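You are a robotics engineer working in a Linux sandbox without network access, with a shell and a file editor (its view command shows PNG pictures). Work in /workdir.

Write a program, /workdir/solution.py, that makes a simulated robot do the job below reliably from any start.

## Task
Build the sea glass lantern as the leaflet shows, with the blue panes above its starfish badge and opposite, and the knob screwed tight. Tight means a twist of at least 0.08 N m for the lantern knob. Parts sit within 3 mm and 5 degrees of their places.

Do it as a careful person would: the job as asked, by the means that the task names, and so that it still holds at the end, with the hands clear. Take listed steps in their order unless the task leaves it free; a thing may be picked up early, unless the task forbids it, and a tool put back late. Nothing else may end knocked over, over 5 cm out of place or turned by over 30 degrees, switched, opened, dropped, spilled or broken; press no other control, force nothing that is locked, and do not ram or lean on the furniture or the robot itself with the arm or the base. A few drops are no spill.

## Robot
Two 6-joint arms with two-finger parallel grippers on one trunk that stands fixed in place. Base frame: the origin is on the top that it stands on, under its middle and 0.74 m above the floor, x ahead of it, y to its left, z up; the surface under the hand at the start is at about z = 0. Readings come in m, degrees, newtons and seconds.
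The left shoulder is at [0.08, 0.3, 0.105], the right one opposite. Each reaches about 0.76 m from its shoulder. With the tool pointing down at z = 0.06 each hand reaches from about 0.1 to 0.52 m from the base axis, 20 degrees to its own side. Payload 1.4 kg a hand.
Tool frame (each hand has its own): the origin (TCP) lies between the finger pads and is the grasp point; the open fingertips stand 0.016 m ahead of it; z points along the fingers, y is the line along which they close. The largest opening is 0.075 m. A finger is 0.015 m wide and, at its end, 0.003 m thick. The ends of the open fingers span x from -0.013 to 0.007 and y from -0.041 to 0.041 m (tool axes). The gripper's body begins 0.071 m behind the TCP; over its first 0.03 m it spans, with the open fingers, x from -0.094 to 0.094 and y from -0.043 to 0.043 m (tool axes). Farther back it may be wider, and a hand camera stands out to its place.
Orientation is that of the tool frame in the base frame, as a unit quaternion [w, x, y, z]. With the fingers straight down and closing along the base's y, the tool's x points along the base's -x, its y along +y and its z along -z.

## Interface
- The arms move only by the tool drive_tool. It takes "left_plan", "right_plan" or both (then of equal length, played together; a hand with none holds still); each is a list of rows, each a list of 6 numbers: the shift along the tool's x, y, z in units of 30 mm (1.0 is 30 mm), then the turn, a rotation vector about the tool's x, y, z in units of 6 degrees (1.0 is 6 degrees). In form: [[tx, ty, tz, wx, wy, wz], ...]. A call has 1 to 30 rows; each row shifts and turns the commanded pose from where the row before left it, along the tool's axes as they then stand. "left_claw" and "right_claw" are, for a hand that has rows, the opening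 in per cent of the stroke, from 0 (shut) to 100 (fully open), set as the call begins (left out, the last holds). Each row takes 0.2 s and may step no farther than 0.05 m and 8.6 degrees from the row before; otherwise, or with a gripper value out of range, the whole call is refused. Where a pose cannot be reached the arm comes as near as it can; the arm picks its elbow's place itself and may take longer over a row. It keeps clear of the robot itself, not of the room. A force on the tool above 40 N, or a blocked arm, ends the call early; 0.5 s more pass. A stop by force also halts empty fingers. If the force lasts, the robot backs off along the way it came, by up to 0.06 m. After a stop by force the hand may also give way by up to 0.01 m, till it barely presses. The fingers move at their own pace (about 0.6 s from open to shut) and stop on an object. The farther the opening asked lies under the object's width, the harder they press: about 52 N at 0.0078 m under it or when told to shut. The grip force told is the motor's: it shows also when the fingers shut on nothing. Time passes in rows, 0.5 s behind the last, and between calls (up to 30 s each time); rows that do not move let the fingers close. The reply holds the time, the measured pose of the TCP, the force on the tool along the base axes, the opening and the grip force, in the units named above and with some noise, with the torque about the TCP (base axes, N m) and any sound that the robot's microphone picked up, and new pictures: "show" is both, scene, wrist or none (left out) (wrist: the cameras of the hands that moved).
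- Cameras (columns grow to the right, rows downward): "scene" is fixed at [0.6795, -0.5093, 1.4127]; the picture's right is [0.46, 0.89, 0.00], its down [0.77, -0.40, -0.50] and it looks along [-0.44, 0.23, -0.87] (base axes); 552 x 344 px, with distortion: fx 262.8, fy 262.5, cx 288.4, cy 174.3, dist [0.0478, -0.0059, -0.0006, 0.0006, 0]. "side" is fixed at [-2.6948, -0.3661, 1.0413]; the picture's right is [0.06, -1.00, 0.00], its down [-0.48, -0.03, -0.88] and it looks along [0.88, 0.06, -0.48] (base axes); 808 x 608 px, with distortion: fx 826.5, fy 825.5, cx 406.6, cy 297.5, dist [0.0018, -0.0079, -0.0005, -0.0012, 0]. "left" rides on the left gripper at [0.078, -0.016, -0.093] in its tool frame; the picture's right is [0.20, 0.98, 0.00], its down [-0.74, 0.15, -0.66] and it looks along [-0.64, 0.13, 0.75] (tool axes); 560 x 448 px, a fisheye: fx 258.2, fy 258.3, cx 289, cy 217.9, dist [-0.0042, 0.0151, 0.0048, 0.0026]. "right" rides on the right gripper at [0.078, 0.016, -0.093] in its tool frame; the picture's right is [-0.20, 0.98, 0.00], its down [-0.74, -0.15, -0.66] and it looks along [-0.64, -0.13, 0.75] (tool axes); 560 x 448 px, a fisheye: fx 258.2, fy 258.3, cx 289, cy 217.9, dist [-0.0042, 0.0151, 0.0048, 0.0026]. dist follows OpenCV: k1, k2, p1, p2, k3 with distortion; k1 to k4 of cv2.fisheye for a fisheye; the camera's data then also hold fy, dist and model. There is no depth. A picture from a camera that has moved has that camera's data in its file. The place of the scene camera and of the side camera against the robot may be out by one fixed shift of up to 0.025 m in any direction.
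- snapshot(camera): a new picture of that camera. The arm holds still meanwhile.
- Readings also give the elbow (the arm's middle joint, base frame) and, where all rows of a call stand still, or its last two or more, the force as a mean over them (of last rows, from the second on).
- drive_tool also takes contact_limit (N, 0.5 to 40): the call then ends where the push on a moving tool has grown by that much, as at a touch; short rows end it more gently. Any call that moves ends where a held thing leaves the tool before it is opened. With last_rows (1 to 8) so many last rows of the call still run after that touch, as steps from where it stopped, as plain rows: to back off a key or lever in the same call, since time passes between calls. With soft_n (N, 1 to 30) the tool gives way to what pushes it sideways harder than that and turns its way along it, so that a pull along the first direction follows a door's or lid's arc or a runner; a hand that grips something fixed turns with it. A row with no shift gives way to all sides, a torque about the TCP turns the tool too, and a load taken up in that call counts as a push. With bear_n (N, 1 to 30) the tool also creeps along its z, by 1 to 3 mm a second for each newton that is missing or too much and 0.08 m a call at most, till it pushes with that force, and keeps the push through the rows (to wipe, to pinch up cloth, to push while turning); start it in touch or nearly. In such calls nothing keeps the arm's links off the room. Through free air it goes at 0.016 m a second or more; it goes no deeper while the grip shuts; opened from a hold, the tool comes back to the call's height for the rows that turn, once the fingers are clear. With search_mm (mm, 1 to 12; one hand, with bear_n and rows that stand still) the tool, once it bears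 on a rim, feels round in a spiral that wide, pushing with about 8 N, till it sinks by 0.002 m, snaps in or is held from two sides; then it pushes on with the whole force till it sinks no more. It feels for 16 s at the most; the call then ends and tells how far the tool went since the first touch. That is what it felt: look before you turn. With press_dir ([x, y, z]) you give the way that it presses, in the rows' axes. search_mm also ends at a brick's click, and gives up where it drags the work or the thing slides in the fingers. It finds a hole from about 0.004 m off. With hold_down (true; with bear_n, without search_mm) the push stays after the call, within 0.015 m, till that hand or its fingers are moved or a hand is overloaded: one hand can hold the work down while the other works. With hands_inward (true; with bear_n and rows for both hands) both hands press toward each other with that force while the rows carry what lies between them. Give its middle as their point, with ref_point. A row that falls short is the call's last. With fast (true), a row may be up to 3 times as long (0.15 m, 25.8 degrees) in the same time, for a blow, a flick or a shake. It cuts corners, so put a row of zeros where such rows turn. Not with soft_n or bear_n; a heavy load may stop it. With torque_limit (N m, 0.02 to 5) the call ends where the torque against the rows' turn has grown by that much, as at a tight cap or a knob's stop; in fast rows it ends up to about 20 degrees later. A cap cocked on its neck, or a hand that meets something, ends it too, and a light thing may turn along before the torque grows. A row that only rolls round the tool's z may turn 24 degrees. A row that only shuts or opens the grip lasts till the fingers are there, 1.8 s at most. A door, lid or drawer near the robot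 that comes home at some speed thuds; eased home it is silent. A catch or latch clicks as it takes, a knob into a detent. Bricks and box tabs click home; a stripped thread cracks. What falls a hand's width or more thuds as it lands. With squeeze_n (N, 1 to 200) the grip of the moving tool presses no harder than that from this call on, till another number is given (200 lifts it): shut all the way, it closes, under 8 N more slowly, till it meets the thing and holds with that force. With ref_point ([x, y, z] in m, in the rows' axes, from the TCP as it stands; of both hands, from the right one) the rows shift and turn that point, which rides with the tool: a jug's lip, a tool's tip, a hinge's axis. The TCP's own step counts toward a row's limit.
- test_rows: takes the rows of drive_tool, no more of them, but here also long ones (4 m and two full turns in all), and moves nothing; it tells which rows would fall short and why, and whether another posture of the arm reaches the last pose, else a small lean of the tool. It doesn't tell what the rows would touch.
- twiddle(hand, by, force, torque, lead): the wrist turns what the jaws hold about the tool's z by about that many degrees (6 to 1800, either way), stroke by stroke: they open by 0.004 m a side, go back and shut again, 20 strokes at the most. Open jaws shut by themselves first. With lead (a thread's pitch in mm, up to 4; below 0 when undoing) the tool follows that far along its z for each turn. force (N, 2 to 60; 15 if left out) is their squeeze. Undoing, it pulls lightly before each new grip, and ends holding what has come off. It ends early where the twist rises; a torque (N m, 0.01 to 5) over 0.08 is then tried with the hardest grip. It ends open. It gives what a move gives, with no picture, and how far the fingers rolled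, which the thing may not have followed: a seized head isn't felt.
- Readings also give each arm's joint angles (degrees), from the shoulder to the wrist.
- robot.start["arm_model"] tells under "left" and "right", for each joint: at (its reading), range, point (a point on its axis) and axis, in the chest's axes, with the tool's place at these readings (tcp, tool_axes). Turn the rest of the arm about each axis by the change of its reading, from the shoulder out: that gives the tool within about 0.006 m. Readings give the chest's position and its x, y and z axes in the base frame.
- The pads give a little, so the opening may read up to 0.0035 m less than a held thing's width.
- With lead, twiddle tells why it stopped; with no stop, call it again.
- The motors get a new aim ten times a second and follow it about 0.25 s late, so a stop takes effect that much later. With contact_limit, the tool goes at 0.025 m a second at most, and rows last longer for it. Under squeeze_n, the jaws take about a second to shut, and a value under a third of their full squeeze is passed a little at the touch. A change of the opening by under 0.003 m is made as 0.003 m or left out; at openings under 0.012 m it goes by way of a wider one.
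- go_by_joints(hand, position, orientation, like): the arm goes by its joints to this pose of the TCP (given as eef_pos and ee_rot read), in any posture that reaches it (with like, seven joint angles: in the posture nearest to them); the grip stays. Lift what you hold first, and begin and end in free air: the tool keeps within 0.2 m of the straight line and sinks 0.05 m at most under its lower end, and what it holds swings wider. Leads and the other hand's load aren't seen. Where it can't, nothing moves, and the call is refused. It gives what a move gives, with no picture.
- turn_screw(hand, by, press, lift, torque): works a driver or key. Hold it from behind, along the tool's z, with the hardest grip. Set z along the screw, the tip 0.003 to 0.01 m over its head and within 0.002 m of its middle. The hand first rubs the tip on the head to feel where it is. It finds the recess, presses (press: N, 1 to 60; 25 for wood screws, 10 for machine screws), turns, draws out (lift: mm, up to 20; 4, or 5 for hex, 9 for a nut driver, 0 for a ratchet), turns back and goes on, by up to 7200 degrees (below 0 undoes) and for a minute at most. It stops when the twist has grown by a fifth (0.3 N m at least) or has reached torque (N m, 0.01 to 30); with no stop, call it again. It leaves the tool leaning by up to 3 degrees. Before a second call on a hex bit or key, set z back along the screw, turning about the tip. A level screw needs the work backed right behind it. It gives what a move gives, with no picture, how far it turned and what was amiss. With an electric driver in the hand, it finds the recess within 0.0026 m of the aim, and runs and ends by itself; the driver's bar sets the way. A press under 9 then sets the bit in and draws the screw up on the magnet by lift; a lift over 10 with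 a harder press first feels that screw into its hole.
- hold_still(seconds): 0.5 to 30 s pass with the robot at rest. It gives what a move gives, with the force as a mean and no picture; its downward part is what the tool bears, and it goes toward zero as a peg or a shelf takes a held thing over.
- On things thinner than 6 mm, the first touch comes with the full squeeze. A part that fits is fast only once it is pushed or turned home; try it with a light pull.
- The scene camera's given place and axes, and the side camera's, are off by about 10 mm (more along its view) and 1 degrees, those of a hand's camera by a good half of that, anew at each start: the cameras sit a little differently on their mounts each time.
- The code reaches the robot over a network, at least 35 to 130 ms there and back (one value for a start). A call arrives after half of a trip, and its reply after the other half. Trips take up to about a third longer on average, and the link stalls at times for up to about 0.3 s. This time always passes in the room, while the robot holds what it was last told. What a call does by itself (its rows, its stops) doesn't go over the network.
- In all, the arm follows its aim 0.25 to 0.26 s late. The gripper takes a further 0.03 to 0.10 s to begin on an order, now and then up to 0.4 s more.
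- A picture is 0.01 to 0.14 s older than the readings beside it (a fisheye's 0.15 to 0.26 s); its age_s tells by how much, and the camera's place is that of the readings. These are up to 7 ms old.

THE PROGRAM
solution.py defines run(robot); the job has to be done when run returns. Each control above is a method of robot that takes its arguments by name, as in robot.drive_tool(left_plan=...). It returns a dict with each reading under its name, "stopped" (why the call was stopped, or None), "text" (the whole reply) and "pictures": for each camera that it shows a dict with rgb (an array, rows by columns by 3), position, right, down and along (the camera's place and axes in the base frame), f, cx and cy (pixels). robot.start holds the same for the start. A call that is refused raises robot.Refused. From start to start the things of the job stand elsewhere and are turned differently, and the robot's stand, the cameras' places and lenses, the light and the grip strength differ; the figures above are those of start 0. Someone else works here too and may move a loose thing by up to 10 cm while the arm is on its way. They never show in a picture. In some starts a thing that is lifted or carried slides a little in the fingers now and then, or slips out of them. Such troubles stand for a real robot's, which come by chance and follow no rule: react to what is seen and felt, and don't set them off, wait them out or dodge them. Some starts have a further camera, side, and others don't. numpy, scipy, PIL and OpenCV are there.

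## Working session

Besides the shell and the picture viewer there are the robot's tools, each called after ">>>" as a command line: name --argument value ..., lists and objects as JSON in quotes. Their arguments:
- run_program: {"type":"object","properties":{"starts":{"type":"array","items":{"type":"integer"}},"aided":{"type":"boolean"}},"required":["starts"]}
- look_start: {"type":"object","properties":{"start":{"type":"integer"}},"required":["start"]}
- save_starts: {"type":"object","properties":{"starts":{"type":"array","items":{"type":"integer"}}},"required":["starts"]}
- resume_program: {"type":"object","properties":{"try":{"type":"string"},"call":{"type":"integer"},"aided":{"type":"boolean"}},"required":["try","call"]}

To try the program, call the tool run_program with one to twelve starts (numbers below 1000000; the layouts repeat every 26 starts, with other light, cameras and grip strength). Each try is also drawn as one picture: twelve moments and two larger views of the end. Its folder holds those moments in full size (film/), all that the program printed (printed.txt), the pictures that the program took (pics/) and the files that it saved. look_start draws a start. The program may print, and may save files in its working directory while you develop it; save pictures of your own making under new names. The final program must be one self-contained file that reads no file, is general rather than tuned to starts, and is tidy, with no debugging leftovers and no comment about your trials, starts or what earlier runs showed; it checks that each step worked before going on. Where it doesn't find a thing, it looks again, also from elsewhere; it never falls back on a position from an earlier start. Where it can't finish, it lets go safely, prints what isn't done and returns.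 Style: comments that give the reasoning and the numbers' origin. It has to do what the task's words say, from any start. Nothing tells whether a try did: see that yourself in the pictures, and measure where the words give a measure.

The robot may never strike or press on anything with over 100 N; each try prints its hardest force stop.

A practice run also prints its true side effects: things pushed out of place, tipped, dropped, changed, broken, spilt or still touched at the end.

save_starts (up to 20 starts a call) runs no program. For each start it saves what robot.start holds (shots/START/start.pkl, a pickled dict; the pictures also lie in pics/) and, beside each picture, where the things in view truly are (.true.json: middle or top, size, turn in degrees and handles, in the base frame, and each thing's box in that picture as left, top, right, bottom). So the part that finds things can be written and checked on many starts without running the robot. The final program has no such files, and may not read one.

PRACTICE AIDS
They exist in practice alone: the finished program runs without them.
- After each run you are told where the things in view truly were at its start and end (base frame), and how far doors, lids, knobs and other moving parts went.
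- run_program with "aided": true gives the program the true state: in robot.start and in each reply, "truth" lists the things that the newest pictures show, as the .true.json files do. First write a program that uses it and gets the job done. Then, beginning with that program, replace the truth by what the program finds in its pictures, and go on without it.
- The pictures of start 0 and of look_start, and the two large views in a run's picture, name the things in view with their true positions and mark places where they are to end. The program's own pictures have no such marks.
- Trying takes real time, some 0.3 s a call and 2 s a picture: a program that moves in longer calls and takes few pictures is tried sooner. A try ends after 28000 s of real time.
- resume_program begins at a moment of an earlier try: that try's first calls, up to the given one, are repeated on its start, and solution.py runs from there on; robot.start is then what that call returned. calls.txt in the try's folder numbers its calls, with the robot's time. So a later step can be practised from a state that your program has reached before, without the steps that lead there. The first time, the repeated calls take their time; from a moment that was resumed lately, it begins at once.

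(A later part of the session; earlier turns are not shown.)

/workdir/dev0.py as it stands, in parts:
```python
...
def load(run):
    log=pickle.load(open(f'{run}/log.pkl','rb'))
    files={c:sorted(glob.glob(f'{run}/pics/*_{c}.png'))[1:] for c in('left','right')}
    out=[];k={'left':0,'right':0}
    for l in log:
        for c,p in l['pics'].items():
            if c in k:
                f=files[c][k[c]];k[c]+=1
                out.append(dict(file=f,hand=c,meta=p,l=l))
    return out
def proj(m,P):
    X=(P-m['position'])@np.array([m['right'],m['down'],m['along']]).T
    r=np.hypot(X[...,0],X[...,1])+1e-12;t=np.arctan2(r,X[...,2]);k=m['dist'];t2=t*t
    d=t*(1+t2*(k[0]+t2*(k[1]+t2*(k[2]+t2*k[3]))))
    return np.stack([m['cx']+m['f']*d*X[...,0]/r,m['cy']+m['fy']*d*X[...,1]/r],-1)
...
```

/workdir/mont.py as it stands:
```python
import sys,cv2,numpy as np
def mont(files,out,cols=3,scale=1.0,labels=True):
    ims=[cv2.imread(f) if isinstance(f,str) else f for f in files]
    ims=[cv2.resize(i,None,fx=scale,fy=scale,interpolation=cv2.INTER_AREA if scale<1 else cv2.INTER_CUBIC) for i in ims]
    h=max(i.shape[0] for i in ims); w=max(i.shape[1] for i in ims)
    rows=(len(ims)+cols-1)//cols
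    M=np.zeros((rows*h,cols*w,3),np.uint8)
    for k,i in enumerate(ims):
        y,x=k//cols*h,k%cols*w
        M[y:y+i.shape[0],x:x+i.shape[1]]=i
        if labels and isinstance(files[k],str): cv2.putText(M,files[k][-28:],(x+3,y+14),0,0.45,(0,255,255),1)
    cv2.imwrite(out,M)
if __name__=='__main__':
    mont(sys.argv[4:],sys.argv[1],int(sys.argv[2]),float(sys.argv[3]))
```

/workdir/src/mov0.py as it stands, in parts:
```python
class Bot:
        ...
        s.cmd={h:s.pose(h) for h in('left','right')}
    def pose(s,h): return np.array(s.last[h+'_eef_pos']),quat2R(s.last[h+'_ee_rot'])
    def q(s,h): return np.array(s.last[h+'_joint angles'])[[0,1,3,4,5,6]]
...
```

View /workdir/v/a.png

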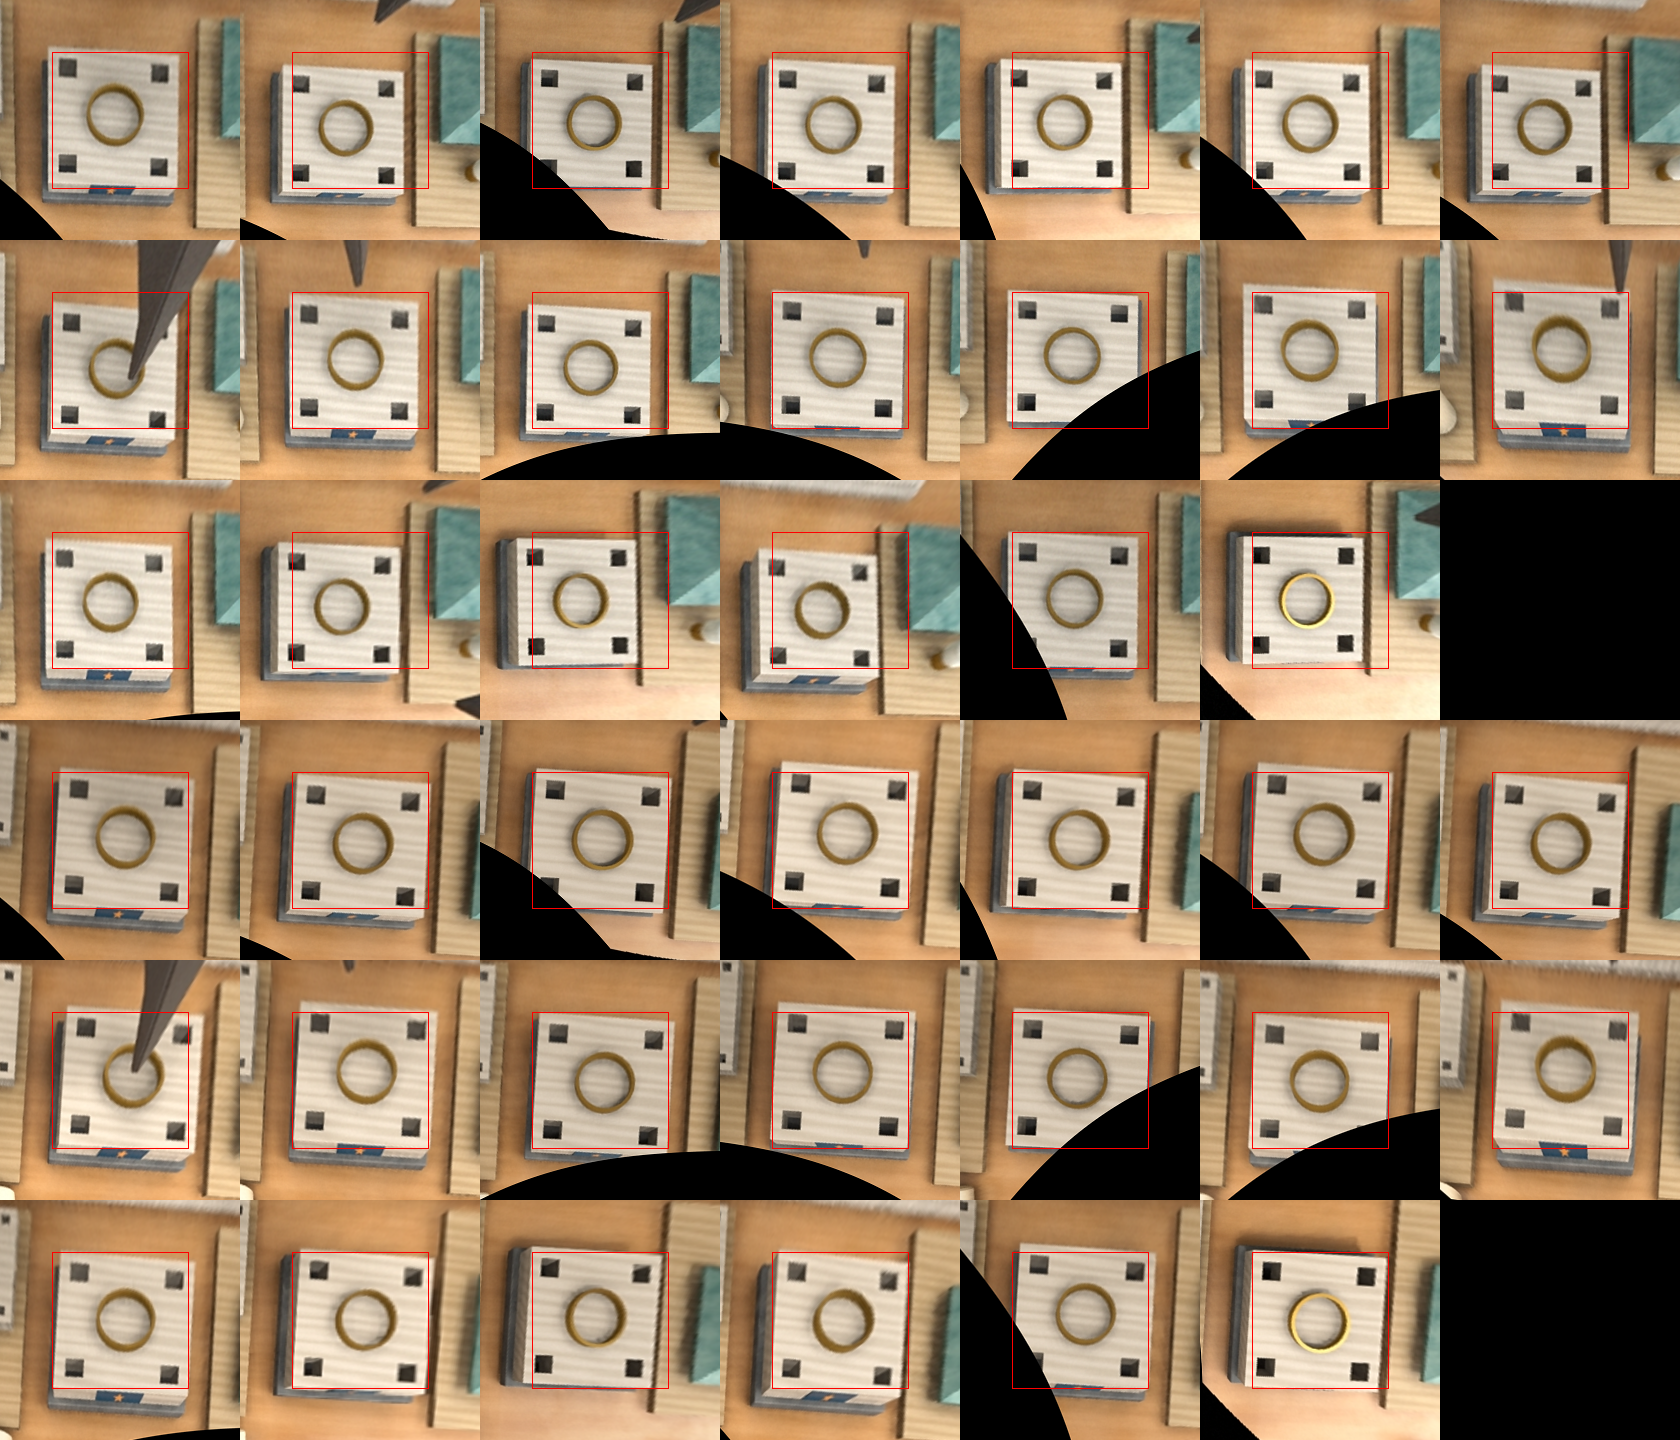

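```bash
cd /workdir
cat > src/a_geom.py <<'E'
import cv2
import numpy as np
from scipy.spatial import ConvexHull, cKDTree
from scipy.spatial.transform import Rotation

MM = 0.001
DEG = np.pi / 180
EX, EY, EZ = np.eye(3)


# ----------------------------------------------------------------------------------------------
# Poses. A pose is a 4 x 4 matrix; a twist is (shift, rotation vector).
# ----------------------------------------------------------------------------------------------

def rot(vector):
    return cv2.Rodrigues(np.asarray(vector, float))[0]


def rotvec(R):
    return Rotation.from_matrix(R).as_rotvec()


def pose(position=(0, 0, 0), R=None):
    T = np.eye(4)
    T[:3, 3] = position
    if R is not None:
        T[:3, :3] = R
    return T


def shift(x=0.0, y=0.0, z=0.0):
    return pose((x, y, z))


def spin(degrees, axis=EZ):
    return pose(R=rot(np.asarray(axis) * degrees * DEG))


def inv(T):
    return pose(-T[:3, :3].T @ T[:3, 3], T[:3, :3].T)


def apply(T, points):
    return np.asarray(points, float) @ T[:3, :3].T + T[:3, 3]


def from_twist(twist):
    return pose(twist[:3], rot(twist[3:]))


def to_twist(T):
    return np.r_[T[:3, 3], rotvec(T[:3, :3])]


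def adjoint(T):
    """Carries a twist from T's own axes into the axes that T is given in."""
    A = np.zeros((6, 6))
    A[:3, :3] = A[3:, 3:] = T[:3, :3]
    A[:3, 3:] = np.cross(T[:3, 3], T[:3, :3].T).T
    return A


def unit(v):
    v = np.asarray(v, float)
    return v / (np.linalg.norm(v, axis=-1, keepdims=True) + 1e-12)


def wrap(degrees, period=360.0):
    return (degrees + period / 2) % period - period / 2


def heading(v):
    return np.arctan2(v[1], v[0]) / DEG


def angle_between(a, b):
    return np.arccos(np.clip(unit(a) @ unit(b), -1, 1)) / DEG


def blend(A, B, share):
    """The pose that lies this share of the way from A to B."""
    turn = rotvec(B[:3, :3] @ A[:3, :3].T)
    return pose(A[:3, 3] + share * (B[:3, 3] - A[:3, 3]), rot(share * turn) @ A[:3, :3])


E
cat > src/b_shape.py <<'E'
# ----------------------------------------------------------------------------------------------
# Shapes: convex solids (for hiding and for collisions) and edges (to be matched in pictures).
# ----------------------------------------------------------------------------------------------

class Shape:
    """Built from measures in mm, kept in m. `dark` is the side of an edge known to be darker."""

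    def __init__(self):
        self.solids = []                # (plane normals, plane offsets, corners)
        self.mantles = []               # round walls, whose outline depends on the view
        self.points, self.tangents, self.dark = (np.zeros((0, 3)) for _ in range(3))
        self.line = np.zeros(0, int)    # which edge each point belongs to
        self.lines = 0

    def solid(self, corners):
        corners = np.array(corners, float) * MM
        planes = np.unique(ConvexHull(corners).equations.round(7), axis=0)
        self.solids.append((planes[:, :3], -planes[:, 3], corners))

    def block(self, x, y, z):
        self.solid([(a, b, c) for a in x for b in y for c in z])

    def drum(self, *rims):
        """A convex round solid through rims given as (radius, z)."""
        a = np.arange(16) * np.pi / 8
        self.solid([(r * np.cos(t), r * np.sin(t), z) for r, z in rims for t in a])

    def tube(self, inner, outer, z):
        for k in range(8):
            a = (k + np.array([0, 0.5, 1])) * np.pi / 4
            wall = [(outer, t) for t in a] + [(inner / np.cos(np.pi / 8), t) for t in a[::2]]
            self.solid([(r * np.cos(t), r * np.sin(t), h) for r, t in wall for h in z])

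    def _add(self, points, tangents, dark):
        self.points = np.vstack([self.points, points * MM])
        self.tangents = np.vstack([self.tangents, np.broadcast_to(unit(tangents), points.shape)])
        self.dark = np.vstack([self.dark, np.broadcast_to(dark, points.shape)])
        self.line = np.r_[self.line, np.full(len(points), self.lines)]
        self.lines += 1

    def edge(self, a, b, count, dark=(0, 0, 0)):
        a, b = np.array(a, float), np.array(b, float)
        share = (np.arange(count) + 1.0) / (count + 1)
        self._add(a + share[:, None] * (b - a), b - a, np.array(dark, float))

    def square(self, half, z, count, at=(0, 0), dark=0):
        """The four sides of a level square; dark is +1 for darker inside, -1 for outside."""
        for k in range(4):
            out, side = rot(EZ * k * np.pi / 2)[:, :2].T
            middle = np.array([*at, z]) + half * out
            self.edge(middle - half * side, middle + half * side, count, -dark * out)

    def uprights(self, half, z, count):
        for x, y in ((1, 1), (1, -1), (-1, 1), (-1, -1)):
            self.edge((x * half, y * half, z[0]), (x * half, y * half, z[1]), count)

    def circle(self, radius, z, count, dark=0):
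        for a in np.split(np.arange(count) * 2 * np.pi / count, 4):
            out = np.c_[np.cos(a), np.sin(a), 0 * a]
            self._add(radius * out + z * EZ, np.cross(EZ, out), -dark * out)

    def mantle(self, low, high, count):
        """The wall between two rims, each (radius, z)."""
        self.mantles.append((np.array(low) * MM, np.array(high) * MM, count))

    def edges(self, eye):
        """Points, tangents, dark sides and edge numbers, with the outlines as seen from eye."""
        parts = [(self.points, self.tangents, self.dark, self.line)]
        for k, ((r0, z0), (r1, z1), count) in enumerate(self.mantles):
            # The line of sight grazes a cone where it lies in the cone's tangent plane.
            reach = (r0 + (r1 - r0) * (eye[2] - z0) / (z1 - z0)) / (np.hypot(*eye[:2]) + 1e-9)
            for side in (0, 1):
                a = np.arctan2(eye[1], eye[0]) + (2 * side - 1) * np.arccos(np.clip(reach, -1, 1))
                out = np.array([np.cos(a), np.sin(a), 0])
                low, high = r0 * out + z0 * EZ, r1 * out + z1 * EZ
                points = low + np.outer((np.arange(count) + 1.0) / (count + 1), high - low)
                if abs(reach) > 0.9:
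                    points = points * 0 + (z0 + z1) / 2 * EZ
                parts.append((points, np.tile(unit(high - low), (count, 1)), points * 0,
                              np.full(count, self.lines + 2 * k + side)))
        return [np.concatenate(column) for column in zip(*parts)]

    def finish(self):
        """Packs the solids into arrays, padded with planes that cut nothing."""
        most = max(len(s[1]) for s in self.solids)
        self.normals = np.zeros((len(self.solids), most, 3), np.float32)
        self.offsets = np.ones((len(self.solids), most), np.float32)
        for k, (normals, offsets, _) in enumerate(self.solids):
            self.normals[k, :len(offsets)], self.offsets[k, :len(offsets)] = normals, offsets
        self.corners = np.vstack([s[2] for s in self.solids])
        self.middle = (self.corners.min(0) + self.corners.max(0)) / 2
        self.radius = np.linalg.norm(self.corners - self.middle, axis=1).max()
        return self

    def hides(self, eye, points, grow):
        """Which points lie behind or in the shape, grown by `grow`, as seen from eye."""
        rays = points - eye
        share = np.clip(rays @ (self.middle - eye) / (rays * rays).sum(1), 0, 1)
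        miss = np.linalg.norm(eye + share[:, None] * rays - self.middle, axis=1)
        near = np.flatnonzero(miss < self.radius + 2 * abs(grow))
        hidden = np.zeros(len(points), bool)
        if len(near):
            room = (self.offsets + grow - self.normals @ eye).astype(np.float32)[..., None]
            slope = self.normals @ rays[near].T.astype(np.float32)
            slope[slope == 0] = 1e-12
            cut = room / slope
            enter = np.maximum(np.where(slope < 0, cut, 0).max(1), 0)
            leave = np.minimum(np.where(slope > 0, cut, 1).min(1), 1)
            hidden[near] = (enter < leave).any(0)
        return hidden

    def distance(self, points):
        """A lower bound of each point's distance from the shape; below zero inside."""
        gaps = self.normals @ points.T.astype(np.float32) - self.offsets[..., None]
        return gaps.max(1).min(0)


E
cat > src/c_view.py <<'E'
# ----------------------------------------------------------------------------------------------
# Pictures of a hand's fisheye camera.
# ----------------------------------------------------------------------------------------------

class Picture:
    def __init__(self, data):
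        self.focal = np.array([data["f"], data.get("fy", data["f"])])
        self.centre = np.array([data["cx"], data["cy"]])
        self.dist = np.array(data["dist"], float)
        self.rgb = np.asarray(data["rgb"], np.float32)[..., :3]
        # Edges are sought in brightness and two colour differences. Shading and wood grain
        # hardly show in the latter, so they count a little more.
        mix = np.array([[0.3, 0.5, 0.2], [0.9, -0.9, 0], [0.45, 0.45, -0.9]], np.float32)
        self.channels = self.rgb @ mix.T
        rows, columns = np.indices(self.rgb.shape[:2])
        lit = cv2.blur(self.rgb.max(2), (3, 3)) > 12
        rim = np.hypot(columns - self.centre[0], rows - self.centre[1]) > 0.95 * self.focal[0]
        self.valid = cv2.erode((lit | ~rim).astype(np.uint8), np.ones((7, 7), np.uint8),
                               borderValue=0, borderType=cv2.BORDER_CONSTANT)

    def project(self, X):
        """Pixels of points given in the camera's axes."""
        r = np.hypot(X[..., 0], X[..., 1]) + 1e-12
        t = np.minimum(np.arctan2(r, X[..., 2]), 1.6)
        t2, k = t * t, self.dist
        scale = t * (1 + t2 * (k[0] + t2 * (k[1] + t2 * (k[2] + t2 * k[3])))) / r
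        return self.centre + self.focal * X[..., :2] * scale[..., None]

    def rays(self, pixels):
        xy = (np.asarray(pixels, float) - self.centre) / self.focal
        d = np.linalg.norm(xy, axis=-1) + 1e-12
        t, k = d, self.dist
        for _ in range(8):
            t2 = t * t
            t = d / (1 + t2 * (k[0] + t2 * (k[1] + t2 * (k[2] + t2 * k[3]))))
        return np.concatenate([xy * (np.sin(t) / d)[..., None], np.cos(t)[..., None]], -1)

    def at(self, image, pixels):
        """The image's values at the nearest pixels; zero outside."""
        x, y = np.rint(pixels[..., 0]).astype(int), np.rint(pixels[..., 1]).astype(int)
        inside = (x >= 0) & (y >= 0) & (x < image.shape[1]) & (y < image.shape[0])
        values = image[np.where(inside, y, 0), np.where(inside, x, 0)]
        values[~inside] = 0
        return values

    def steps(self, pixels, normals, dark, reach):
        """How sharply the picture changes across each edge point, in half pixels from -reach to
        +reach, in grey levels per pixel. A step of the wrong sense counts as none."""
        across = np.arange(-2 * reach - 3, 2 * reach + 4) / 2
        total = 0
        for along in (-1.2, 0, 1.2):
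            spots = (pixels + along * normals[:, ::-1] * (1, -1))[:, None] \
                + across[:, None] * normals[:, None]
            total = total + cv2.remap(self.channels, spots.astype(np.float32), None,
                                      cv2.INTER_CUBIC, borderMode=cv2.BORDER_REPLICATE)
        kernel = np.array([[-0.5, -1.5, -2, 0, 2, 1.5, 0.5]], np.float32) / 19.5
        change = cv2.filter2D(total, -1, kernel)[:, 3:-3]
        size = np.linalg.norm(change, axis=2)
        return np.where(change[..., 0] * dark[:, None] > 0, 0, size)


E
cat > dev1.py <<'E'
import pickle,glob,os,json,sys,time
for f in ('a_geom','b_shape','c_view'): exec(open(f'/workdir/src/{f}.py').read())
from mont import mont
np.set_printoptions(precision=4,suppress=True,linewidth=190)
def load(run):
    log=pickle.load(open(f'{run}/log.pkl','rb'))
    files={c:sorted(glob.glob(f'{run}/pics/*_{c}.png'))[1:] for c in('left','right')}
    out=[];k={'left':0,'right':0}
    for l in log:
        for c,p in l['pics'].items():
            if c in k:
                f=files[c][k[c]];k[c]+=1
                out.append(dict(file=f,hand=c,meta=p,l=l))
    return out
def mkpic(d): return Picture({**d['meta'],'rgb':cv2.imread(d['file'])[...,::-1]})
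def camT(m):
    R=np.array([m['right'],m['down'],m['along']]).T;U,_,V=np.linalg.svd(R)
    return pose(m['position'],U@V)
def toolT(l,h):
    q=l[h+'_ee_rot'];return pose(l[h+'_eef_pos'],Rotation.from_quat([*q[1:],q[0]]).as_matrix())
def visible(pic,sh,Tco,others,mask=None):
    eye=inv(Tco)[:3,3]
    P,Tn,Dk,L=sh.edges(eye)
    X=apply(Tco,P);x=pic.project(X)
    ok=pic.at(pic.valid if mask is None else mask,x)>0
    i=np.flatnonzero(ok);i=i[~sh.hides(eye,P[i],-0.00015)]
    for s2,T2 in others:
        if len(i)==0: break
        Ti=inv(T2);i=i[~s2.hides(Ti[:3,3],apply(Ti,X[i]),0.0005)]
    t=pic.project(X[i]+1e-4*Tn[i]@Tco[:3,:3].T)-x[i]
    good=np.linalg.norm(t,axis=1)>0.3*1e-4*258/np.linalg.norm(X[i],axis=1)
    i=i[good];t=unit(t[good]);n=np.c_[-t[:,1],t[:,0]]
    dk=np.sign(((pic.project(X[i]+1e-4*Dk[i]@Tco[:3,:3].T)-x[i])*n).sum(1))
    return i,P[i],x[i],n,dk,L[i]
def match(pic,x,n,dk,reach,thr=2.5):
    S=pic.steps(x,n,dk,reach);s=np.arange(-2*reach,2*reach+1)/2
    pk=np.zeros_like(S,bool);pk[:,1:-1]=(S[:,1:-1]>S[:,:-2])&(S[:,1:-1]>=S[:,2:])
    sc=pk*(S/(S+8))*np.exp(-0.5*(s/(0.6*reach))**2)*(S>thr)
    k=sc.argmax(1).clip(1,len(s)-2);r=np.arange(len(k))
    a,b,c=S[r,k-1],S[r,k],S[r,k+1]
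    off=s[k]+0.25*(a-c)/np.minimum(a-2*b+c,-1e-6)
    ok=sc[r,k]>0
    return np.where(ok,off,0),ok*(b/(b+6))
def jac(pic,Tco,P,n):
    X=apply(Tco,P);x=pic.project(X)
    g=np.stack([((pic.project(X+1e-6*Tco[:3,k])-x)*n).sum(1)/1e-6 for k in range(3)],1)
    return np.c_[g,np.cross(P,g)]
def draw(pic,items,scale=2,mask=None,crop=None):
    im=cv2.resize(pic.rgb[...,::-1].astype('u1'),None,fx=scale,fy=scale,interpolation=cv2.INTER_CUBIC)
    for k,(sh,T) in enumerate(items):
        i,P,x,n,dk,L=visible(pic,sh,T,items[:k]+items[k+1:],mask)
        for p in x: cv2.circle(im,tuple(((p+0.5)*scale*16-8).astype(int)),16,(0,0,255),-1,cv2.LINE_AA,4)
    return im
E
cat > shapes_dev.py <<'E'
from dev1 import *
def s_base(d):
    s=Shape()
    s.block((-75,75),(-75,75),(0,d['pl']));b=d['b'];z=d['top'];c=d['c'];w=d['w']
    s.block((-b,b),(-b,b),(d['pl'],z));s.tube(d['ri'],d['ro'],(z,38))
    s.square(75,d['pl'],20);s.square(75,0,12);s.square(b,z,24);s.square(b,d['pl'],16,dark=-1)
    for x in(-c,c):
        for y in(-c,c): s.square(w,z,5,(x,y),dark=1)
    s.circle(d['ri'],38,32);s.circle(d['ro'],38,32);s.circle(d['ri'],z,32,dark=-1);s.circle(d['ro'],z,32,dark=1)
    return s.finish()
d_base=dict(pl=10,b=67,top=32,c=48,w=9,ri=26,ro=30)
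E
cat > t.py <<'E'
from shapes_dev import *
sh=s_base(d_base)
Tb=pose((0.398,-0.175,0))@spin(-45)
def fit(pic,sh,Tco,mask,reaches=(10,8,6,4,3,2,2)):
    for reach in reaches:
        i,P,x,n,dk,L=visible(pic,sh,Tco,[],mask)
        if len(i)<30: return Tco,0
        off,w=match(pic,x,n,dk,reach)
        J=jac(pic,Tco,P,n);d=np.zeros(6)
        for it in range(4):
            r=off-J@d;ww=w/(1+(r/(0.25*reach))**2)
            d=np.linalg.solve(J.T@(ww[:,None]*J)+np.diag([1e4]*3+[300]*3),J.T@(ww*off))
        Tco=Tco@from_twist(d)
    return Tco,(w*(np.abs(off)<0.7)).sum()/len(w)
for s in (1,3):
    D=load(f'runs/005_start{s}');out=[];ims=[]
    masks={}
    for h in('left','right'):
        st=np.array([cv2.imread(d['file']).max(2) for d in D if d['hand']==h and d['l']['tag']=='cal'])
        g=(np.percentile(st,75,axis=0)<125).astype('u1');masks[h]=1-cv2.dilate(g,np.ones((9,9),'u1'))
    for d in D:
        if d['l']['tag'] not in('cal','side'): continue
        pic=mkpic(d);Tc=camT(d['meta']);mask=masks[d['hand']]*pic.valid
        lum=cv2.GaussianBlur(pic.channels[...,0],(0,0),1.5)
        inn=np.array([(x*.048+a,y*.048+b,.032) for x in(-1,1) for y in(-1,1) for a in(-.003,.003) for b in(-.003,.003)])
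        ou=np.array([(x*.048+a,y*.048+b,.032) for x in(-1,1) for y in(-1,1) for a,b in((.014,0),(-.014,0),(0,.014),(0,-.014))])
        c=[]
        g=np.array([(a,b,0) for a in np.arange(-.04,.04,.003) for b in np.arange(-.04,.04,.003)])
        for dz in (-.016,-.008,0,.008,.016):
          for yaw in(-6,-3,0,3,6):
            T=inv(Tc)@Tb@spin(yaw)@shift(z=dz)
            xa=pic.project(apply(T,inn+g[:,None]));xb=pic.project(apply(T,ou+g[:,None]))
            sc=((pic.at(lum,xb)-pic.at(lum,xa))*pic.at(mask,xa)*pic.at(mask,xb)).mean(1)
            k=sc.argmax();c.append((sc[k],T@pose(g[k])))
        c.sort(key=lambda a:-a[0])
        T,q=max((fit(pic,sh,T,mask) for _,T in c[:4]),key=lambda a:a[1])
        d['Tc']=Tb@inv(T);d['q']=q;out.append(d)
        e=to_twist(inv(Tc)@d['Tc'])
        ims.append(draw(pic,[(sh,T)],1,mask)[:260])
        print(d['file'][-13:],round(q,2),(e[:3]*1e3).round(1),(e[3:]/DEG).round(1)) if s==1 and len(out)%4==0 else 0
    pickle.dump((out,masks),open(f'cal{s}.pkl','wb'));print(np.sort([d['q'] for d in out]).round(2))
mont(ims[::5],'v/a.png',3)
E
time python3 t.py
```

```text
018_right.png 0.58 [ 6.1  4.2 -9.3] [-1.7 -0.6 -2.7]
024_right.png 0.55 [ 5.7  4.1 -9.5] [-2.6 -0.1 -2.4]
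029_right.png 0.58 [  5.2   8.2 -10.5] [-1.5 -1.  -2.4]
034_right.png 0.55 [ 7.3  3.2 -7.8] [-1.4 -0.7 -2.5]
040_right.png 0.56 [ 11.5   6.2 -10.6] [-0.8 -1.8 -3.6]
045_right.png 0.55 [ 10.4   8.9 -10. ] [ 1.8 -0.9 -3. ]
051_right.png 0.53 [  2.7   5.  -12. ] [ 0.1 -0.8 -2.5]
056_right.png 0.58 [ 4.7 -1.  -7.2] [-3.5  0.2 -1.7]
061_right.png 0.51 [  7.9   1.8 -10.3] [-2.3 -0.6 -2.6]
067_right.png 0.54 [  4.4   9.2 -11. ] [ 2.4  0.7 -1.8]
/078_left.png 0.58 [-3.8 -4.8  7.1] [-0.5 -0.7 -0.6]
/083_left.png 0.55 [-2.3 -6.4  8.8] [-0.2 -0.4 -0.2]
/088_left.png 0.54 [-4.7 -2.7  3.1] [-0.1 -0.8  0.2]
/093_left.png 0.61 [-8.2  0.1 -0.1] [-0.2  0.2  0.7]
107_right.png 0.56 [  8.3  11.8 -10.1] [ 1.3 -1.8 -3.3]
[0.49 0.49 0.49 0.51 0.51 0.51 0.52 0.52 0.52 0.52 0.53 0.53 0.53 0.53 0.54 0.54 0.54 0.54 0.55 0.55 0.55 0.55 0.55 0.55 0.55 0.55 0.55 0.56 0.56 0.56 0.56 0.56 0.57 0.57 0.57 0.58 0.58
 0.58 0.58 0.58 0.58 0.58 0.58 0.58 0.59 0.59 0.59 0.59 0.59 0.6  0.6  0.6  0.6  0.6  0.61 0.61 0.62 0.62 0.63 0.63]
[0.48 0.51 0.51 0.51 0.52 0.52 0.52 0.52 0.53 0.53 0.53 0.53 0.53 0.54 0.54 0.54 0.54 0.54 0.55 0.55 0.55 0.55 0.56 0.56 0.56 0.56 0.56 0.56 0.56 0.56 0.56 0.56 0.57 0.57 0.57 0.57 0.58
 0.58 0.58 0.59 0.59 0.59 0.59 0.59 0.59 0.6  0.6  0.61 0.61 0.61 0.62 0.62 0.62 0.62 0.64 0.64 0.65 0.65 0.66 0.69]
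real	0m14.767s
user	0m14.718s
sys	0m0.152s
```

View /workdir/v/a.png

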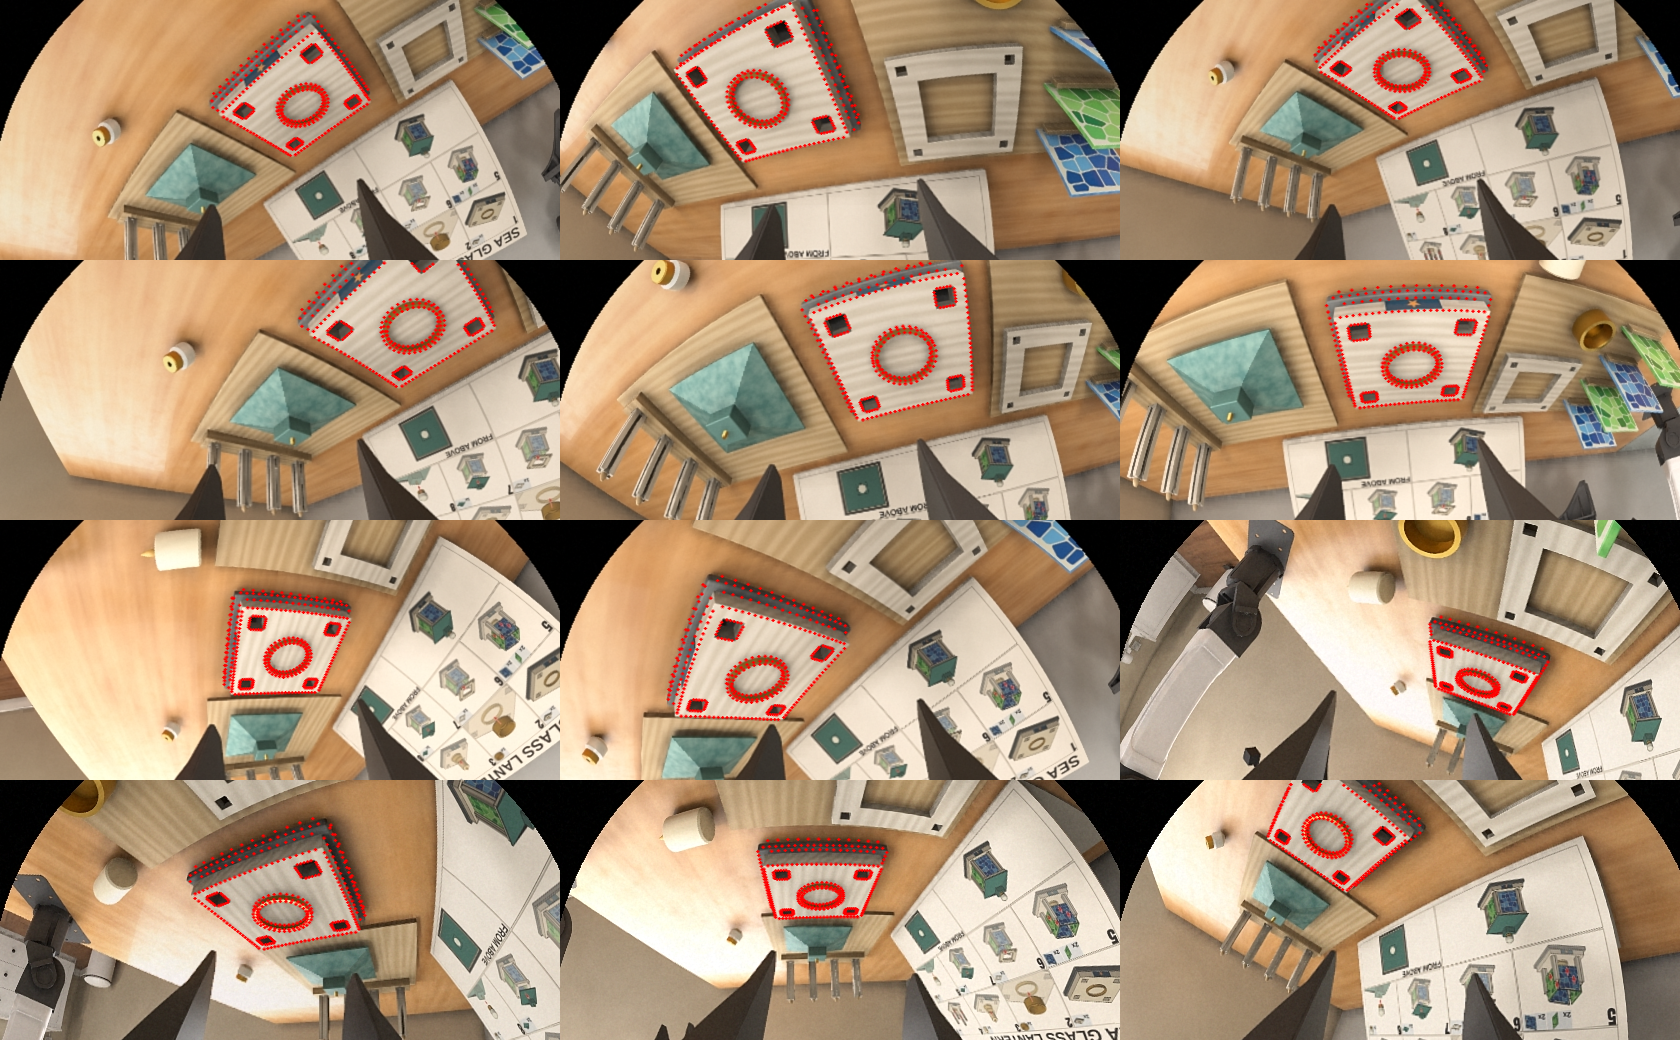

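```bash
cd /workdir; cat > ba.py <<'E'
from shapes_dev import *
import scipy.sparse as sp
def ba(views,masks,objs,reaches,verbose=True,fixcam=False):
    """objs: name -> dict(f,d (shared dict), free [dims], T, sig(6) prior)"""
    names=list(objs);dims=[]
    for o in objs.values():
        for k in o['free']:
            if not any(a is o['d'] and b==k for a,b in dims): dims.append((o['d'],k))
    nv=len(views);n=6*nv+6*len(names)+len(dims)
    for o in objs.values(): o.setdefault('T0',o['T'].copy())
    for reach in reaches:
        sh={k:o['f'](o['d']) for k,o in objs.items()}
        shd={}
        for k,o in objs.items():
            for a in o['free']:
                key=(id(o['d']),o['f'],a)
                if key not in shd: shd[key]=o['f']({**o['d'],a:o['d'][a]+0.05})
        blocks=[];stat={k:[] for k in names}
        for vi,v in enumerate(views):
            pic=v.setdefault('pic',None) or mkpic(v);Ti=inv(v['Tc']);mask=masks[v['hand']]*pic.valid
            rel={k:Ti@objs[k]['T'] for k in names if objs[k].get('set',v.get('set'))==v.get('set')}
            for k in rel:
                oi=names.index(k);o=objs[k]
                if np.linalg.norm(rel[k][:3,3])>o.get('far',0.42): continue
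                i,P,x,nn,dk,L=visible(pic,sh[k],rel[k],[(sh[j],rel[j]) for j in rel if j!=k],mask)
                if len(i)<8: continue
                off,w=match(pic,x,nn,dk,reach)
                nb=cKDTree(x).query_pairs(4,output_type='ndarray')
                if len(nb):
                    a,b=nb.T;c=(L[a]!=L[b])&(np.abs((nn[a]*nn[b]).sum(1))>0.95)&(np.abs(((x[a]-x[b])*nn[a]).sum(1))<2.5)
                    w[a[c]]*=0.1;w[b[c]]*=0.1
                J=jac(pic,rel[k],P,nn);eye=inv(rel[k])[:3,3]
                cols=[*range(6*vi,6*vi+6),*range(6*nv+6*oi,6*nv+6*oi+6)];Js=[-J@adjoint(inv(rel[k])),J]
                for a in o['free']:
                    P2=shd[(id(o['d']),o['f'],a)].edges(eye)[0][i]
                    Js.append((((P2-P)/0.05)*J[:,:3]).sum(1)[:,None]);cols.append(6*nv+6*len(names)+[j for j,(dd,kk) in enumerate(dims) if dd is o['d'] and kk==a][0])
                blocks.append((np.array(cols),np.hstack(Js),off,w));stat[k].append(np.c_[off,w,L])
        H0=np.zeros(n);b0=np.zeros(n);H0[:6*nv]=np.tile([1e4]*3+[300]*3,nv)*(1e8 if fixcam else 1);H0[n-len(dims):]=0.5
        for oi,k in enumerate(names):
            s=slice(6*nv+6*oi,6*nv+6*oi+6);H0[s]=0.25/np.array(objs[k]['sig'])**2;b0[s]=-H0[s]*to_twist(inv(objs[k]['T0'])@objs[k]['T'])
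        d=np.zeros(n)
        for it in range(4):
            H=np.diag(H0);b=b0.copy()
            for cols,J,off,w in blocks:
                r=off-J@d[cols];ww=w/(1+(r/(0.18*reach))**2)**(1 if it<2 else 2)
                H[np.ix_(cols,cols)]+=J.T@(ww[:,None]*J);b[cols]+=J.T@(ww*off)
            d=np.linalg.solve(H,b)
        for vi,v in enumerate(views): v['Tc']=v['Tc']@from_twist(d[6*vi:6*vi+6])
        for oi,k in enumerate(names): objs[k]['T']=objs[k]['T']@from_twist(d[6*nv+6*oi:6*nv+6*oi+6])
        for j,(dd,k) in enumerate(dims): dd[k]+=d[n-len(dims)+j]
    if verbose:
        for k in names:
            o=objs[k];s=np.vstack(stat[k]) if stat[k] else np.zeros((1,3));g=s[:,1]>0.2
            print(k,(o['T'][:3,3]*1e3).round(1),'yaw %.1f'%heading(o['T'][:3,0]),'tilt %.1f'%angle_between(o['T'][:3,2],EZ),len(s),'mad %.2f'%np.median(np.abs(s[g,0])),{a:round(float(o['d'][a]),2) for a in o['free']})
    return stat
def ortho(views,masks,T,w,h,res,best=9,axis=None):
    g=np.mgrid[h/2:-h/2:-res,-w/2:w/2:res];P=apply(T,np.stack([g[1],g[0],0*g[0]],-1)*MM)
    c=[]
    for v in views:
        pic=mkpic(v);e=v['Tc'][:3,3]-T[:3,3];x=pic.project(apply(inv(v['Tc']),P))
        ok=pic.at(masks[v['hand']]*pic.valid,x).mean()
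        c.append((ok**4*max(0,unit(e)@T[:3,2])/np.linalg.norm(e),cv2.remap(pic.rgb,x.astype('f4'),None,cv2.INTER_CUBIC)))
    c.sort(key=lambda a:-a[0])
    im=np.median([a[1] for a in c[:best]],0).clip(0,255)[...,::-1].astype('u1').copy()
    for k in range(-300,300,10):
        X=int((k+w/2)/res);Y=int((h/2-k)/res)
        cv2.line(im,(X,0),(X,12 if k%50==0 else 5),(0,0,255));cv2.line(im,(0,Y),(12 if k%50==0 else 5,Y),(0,0,255))
    return im
E
cat > t.py <<'E'
from ba import *
views,masks=pickle.load(open('cal1.pkl','rb'))
objs={'base':dict(f=s_base,d=d_base,free=list(d_base),T=pose((0.398,-0.175,0))@spin(-45),sig=[1e-6]*6)}
ba(views,masks,objs,[3,3,2,2,2])
pickle.dump((views,masks),open('cal1b.pkl','wb'))
Tp=pose((0.578,-0.327,0))@spin(-45);Tn=pose((0.249,0.010,0))@spin(-44)
ims=[ortho(views,masks,Tp@shift(z=.008),300,300,0.5,3),ortho(views,masks,Tp@shift(z=.024),300,300,0.5,3),ortho(views,masks,Tp@shift(z=.016),300,300,0.5,3),ortho(views,masks,Tn@shift(z=.008),300,300,0.5,3),ortho(views,masks,Tn@shift(z=.018),300,300,0.5,3),ortho(views,masks,Tn@shift(z=.022),300,300,0.5,5)]
mont(ims,'v/a.png',3)
E
time python3 t.py
```

```text
base [ 398. -175.    0.] yaw -45.0 tilt 0.0 20215 mad 0.10 {'pl': 12.1, 'b': 68.13, 'top': 30.97, 'c': 48.06, 'w': 9.11, 'ri': 25.99, 'ro': 28.68}
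real	0m21.295s
user	0m21.185s
sys	0m1.262s
```

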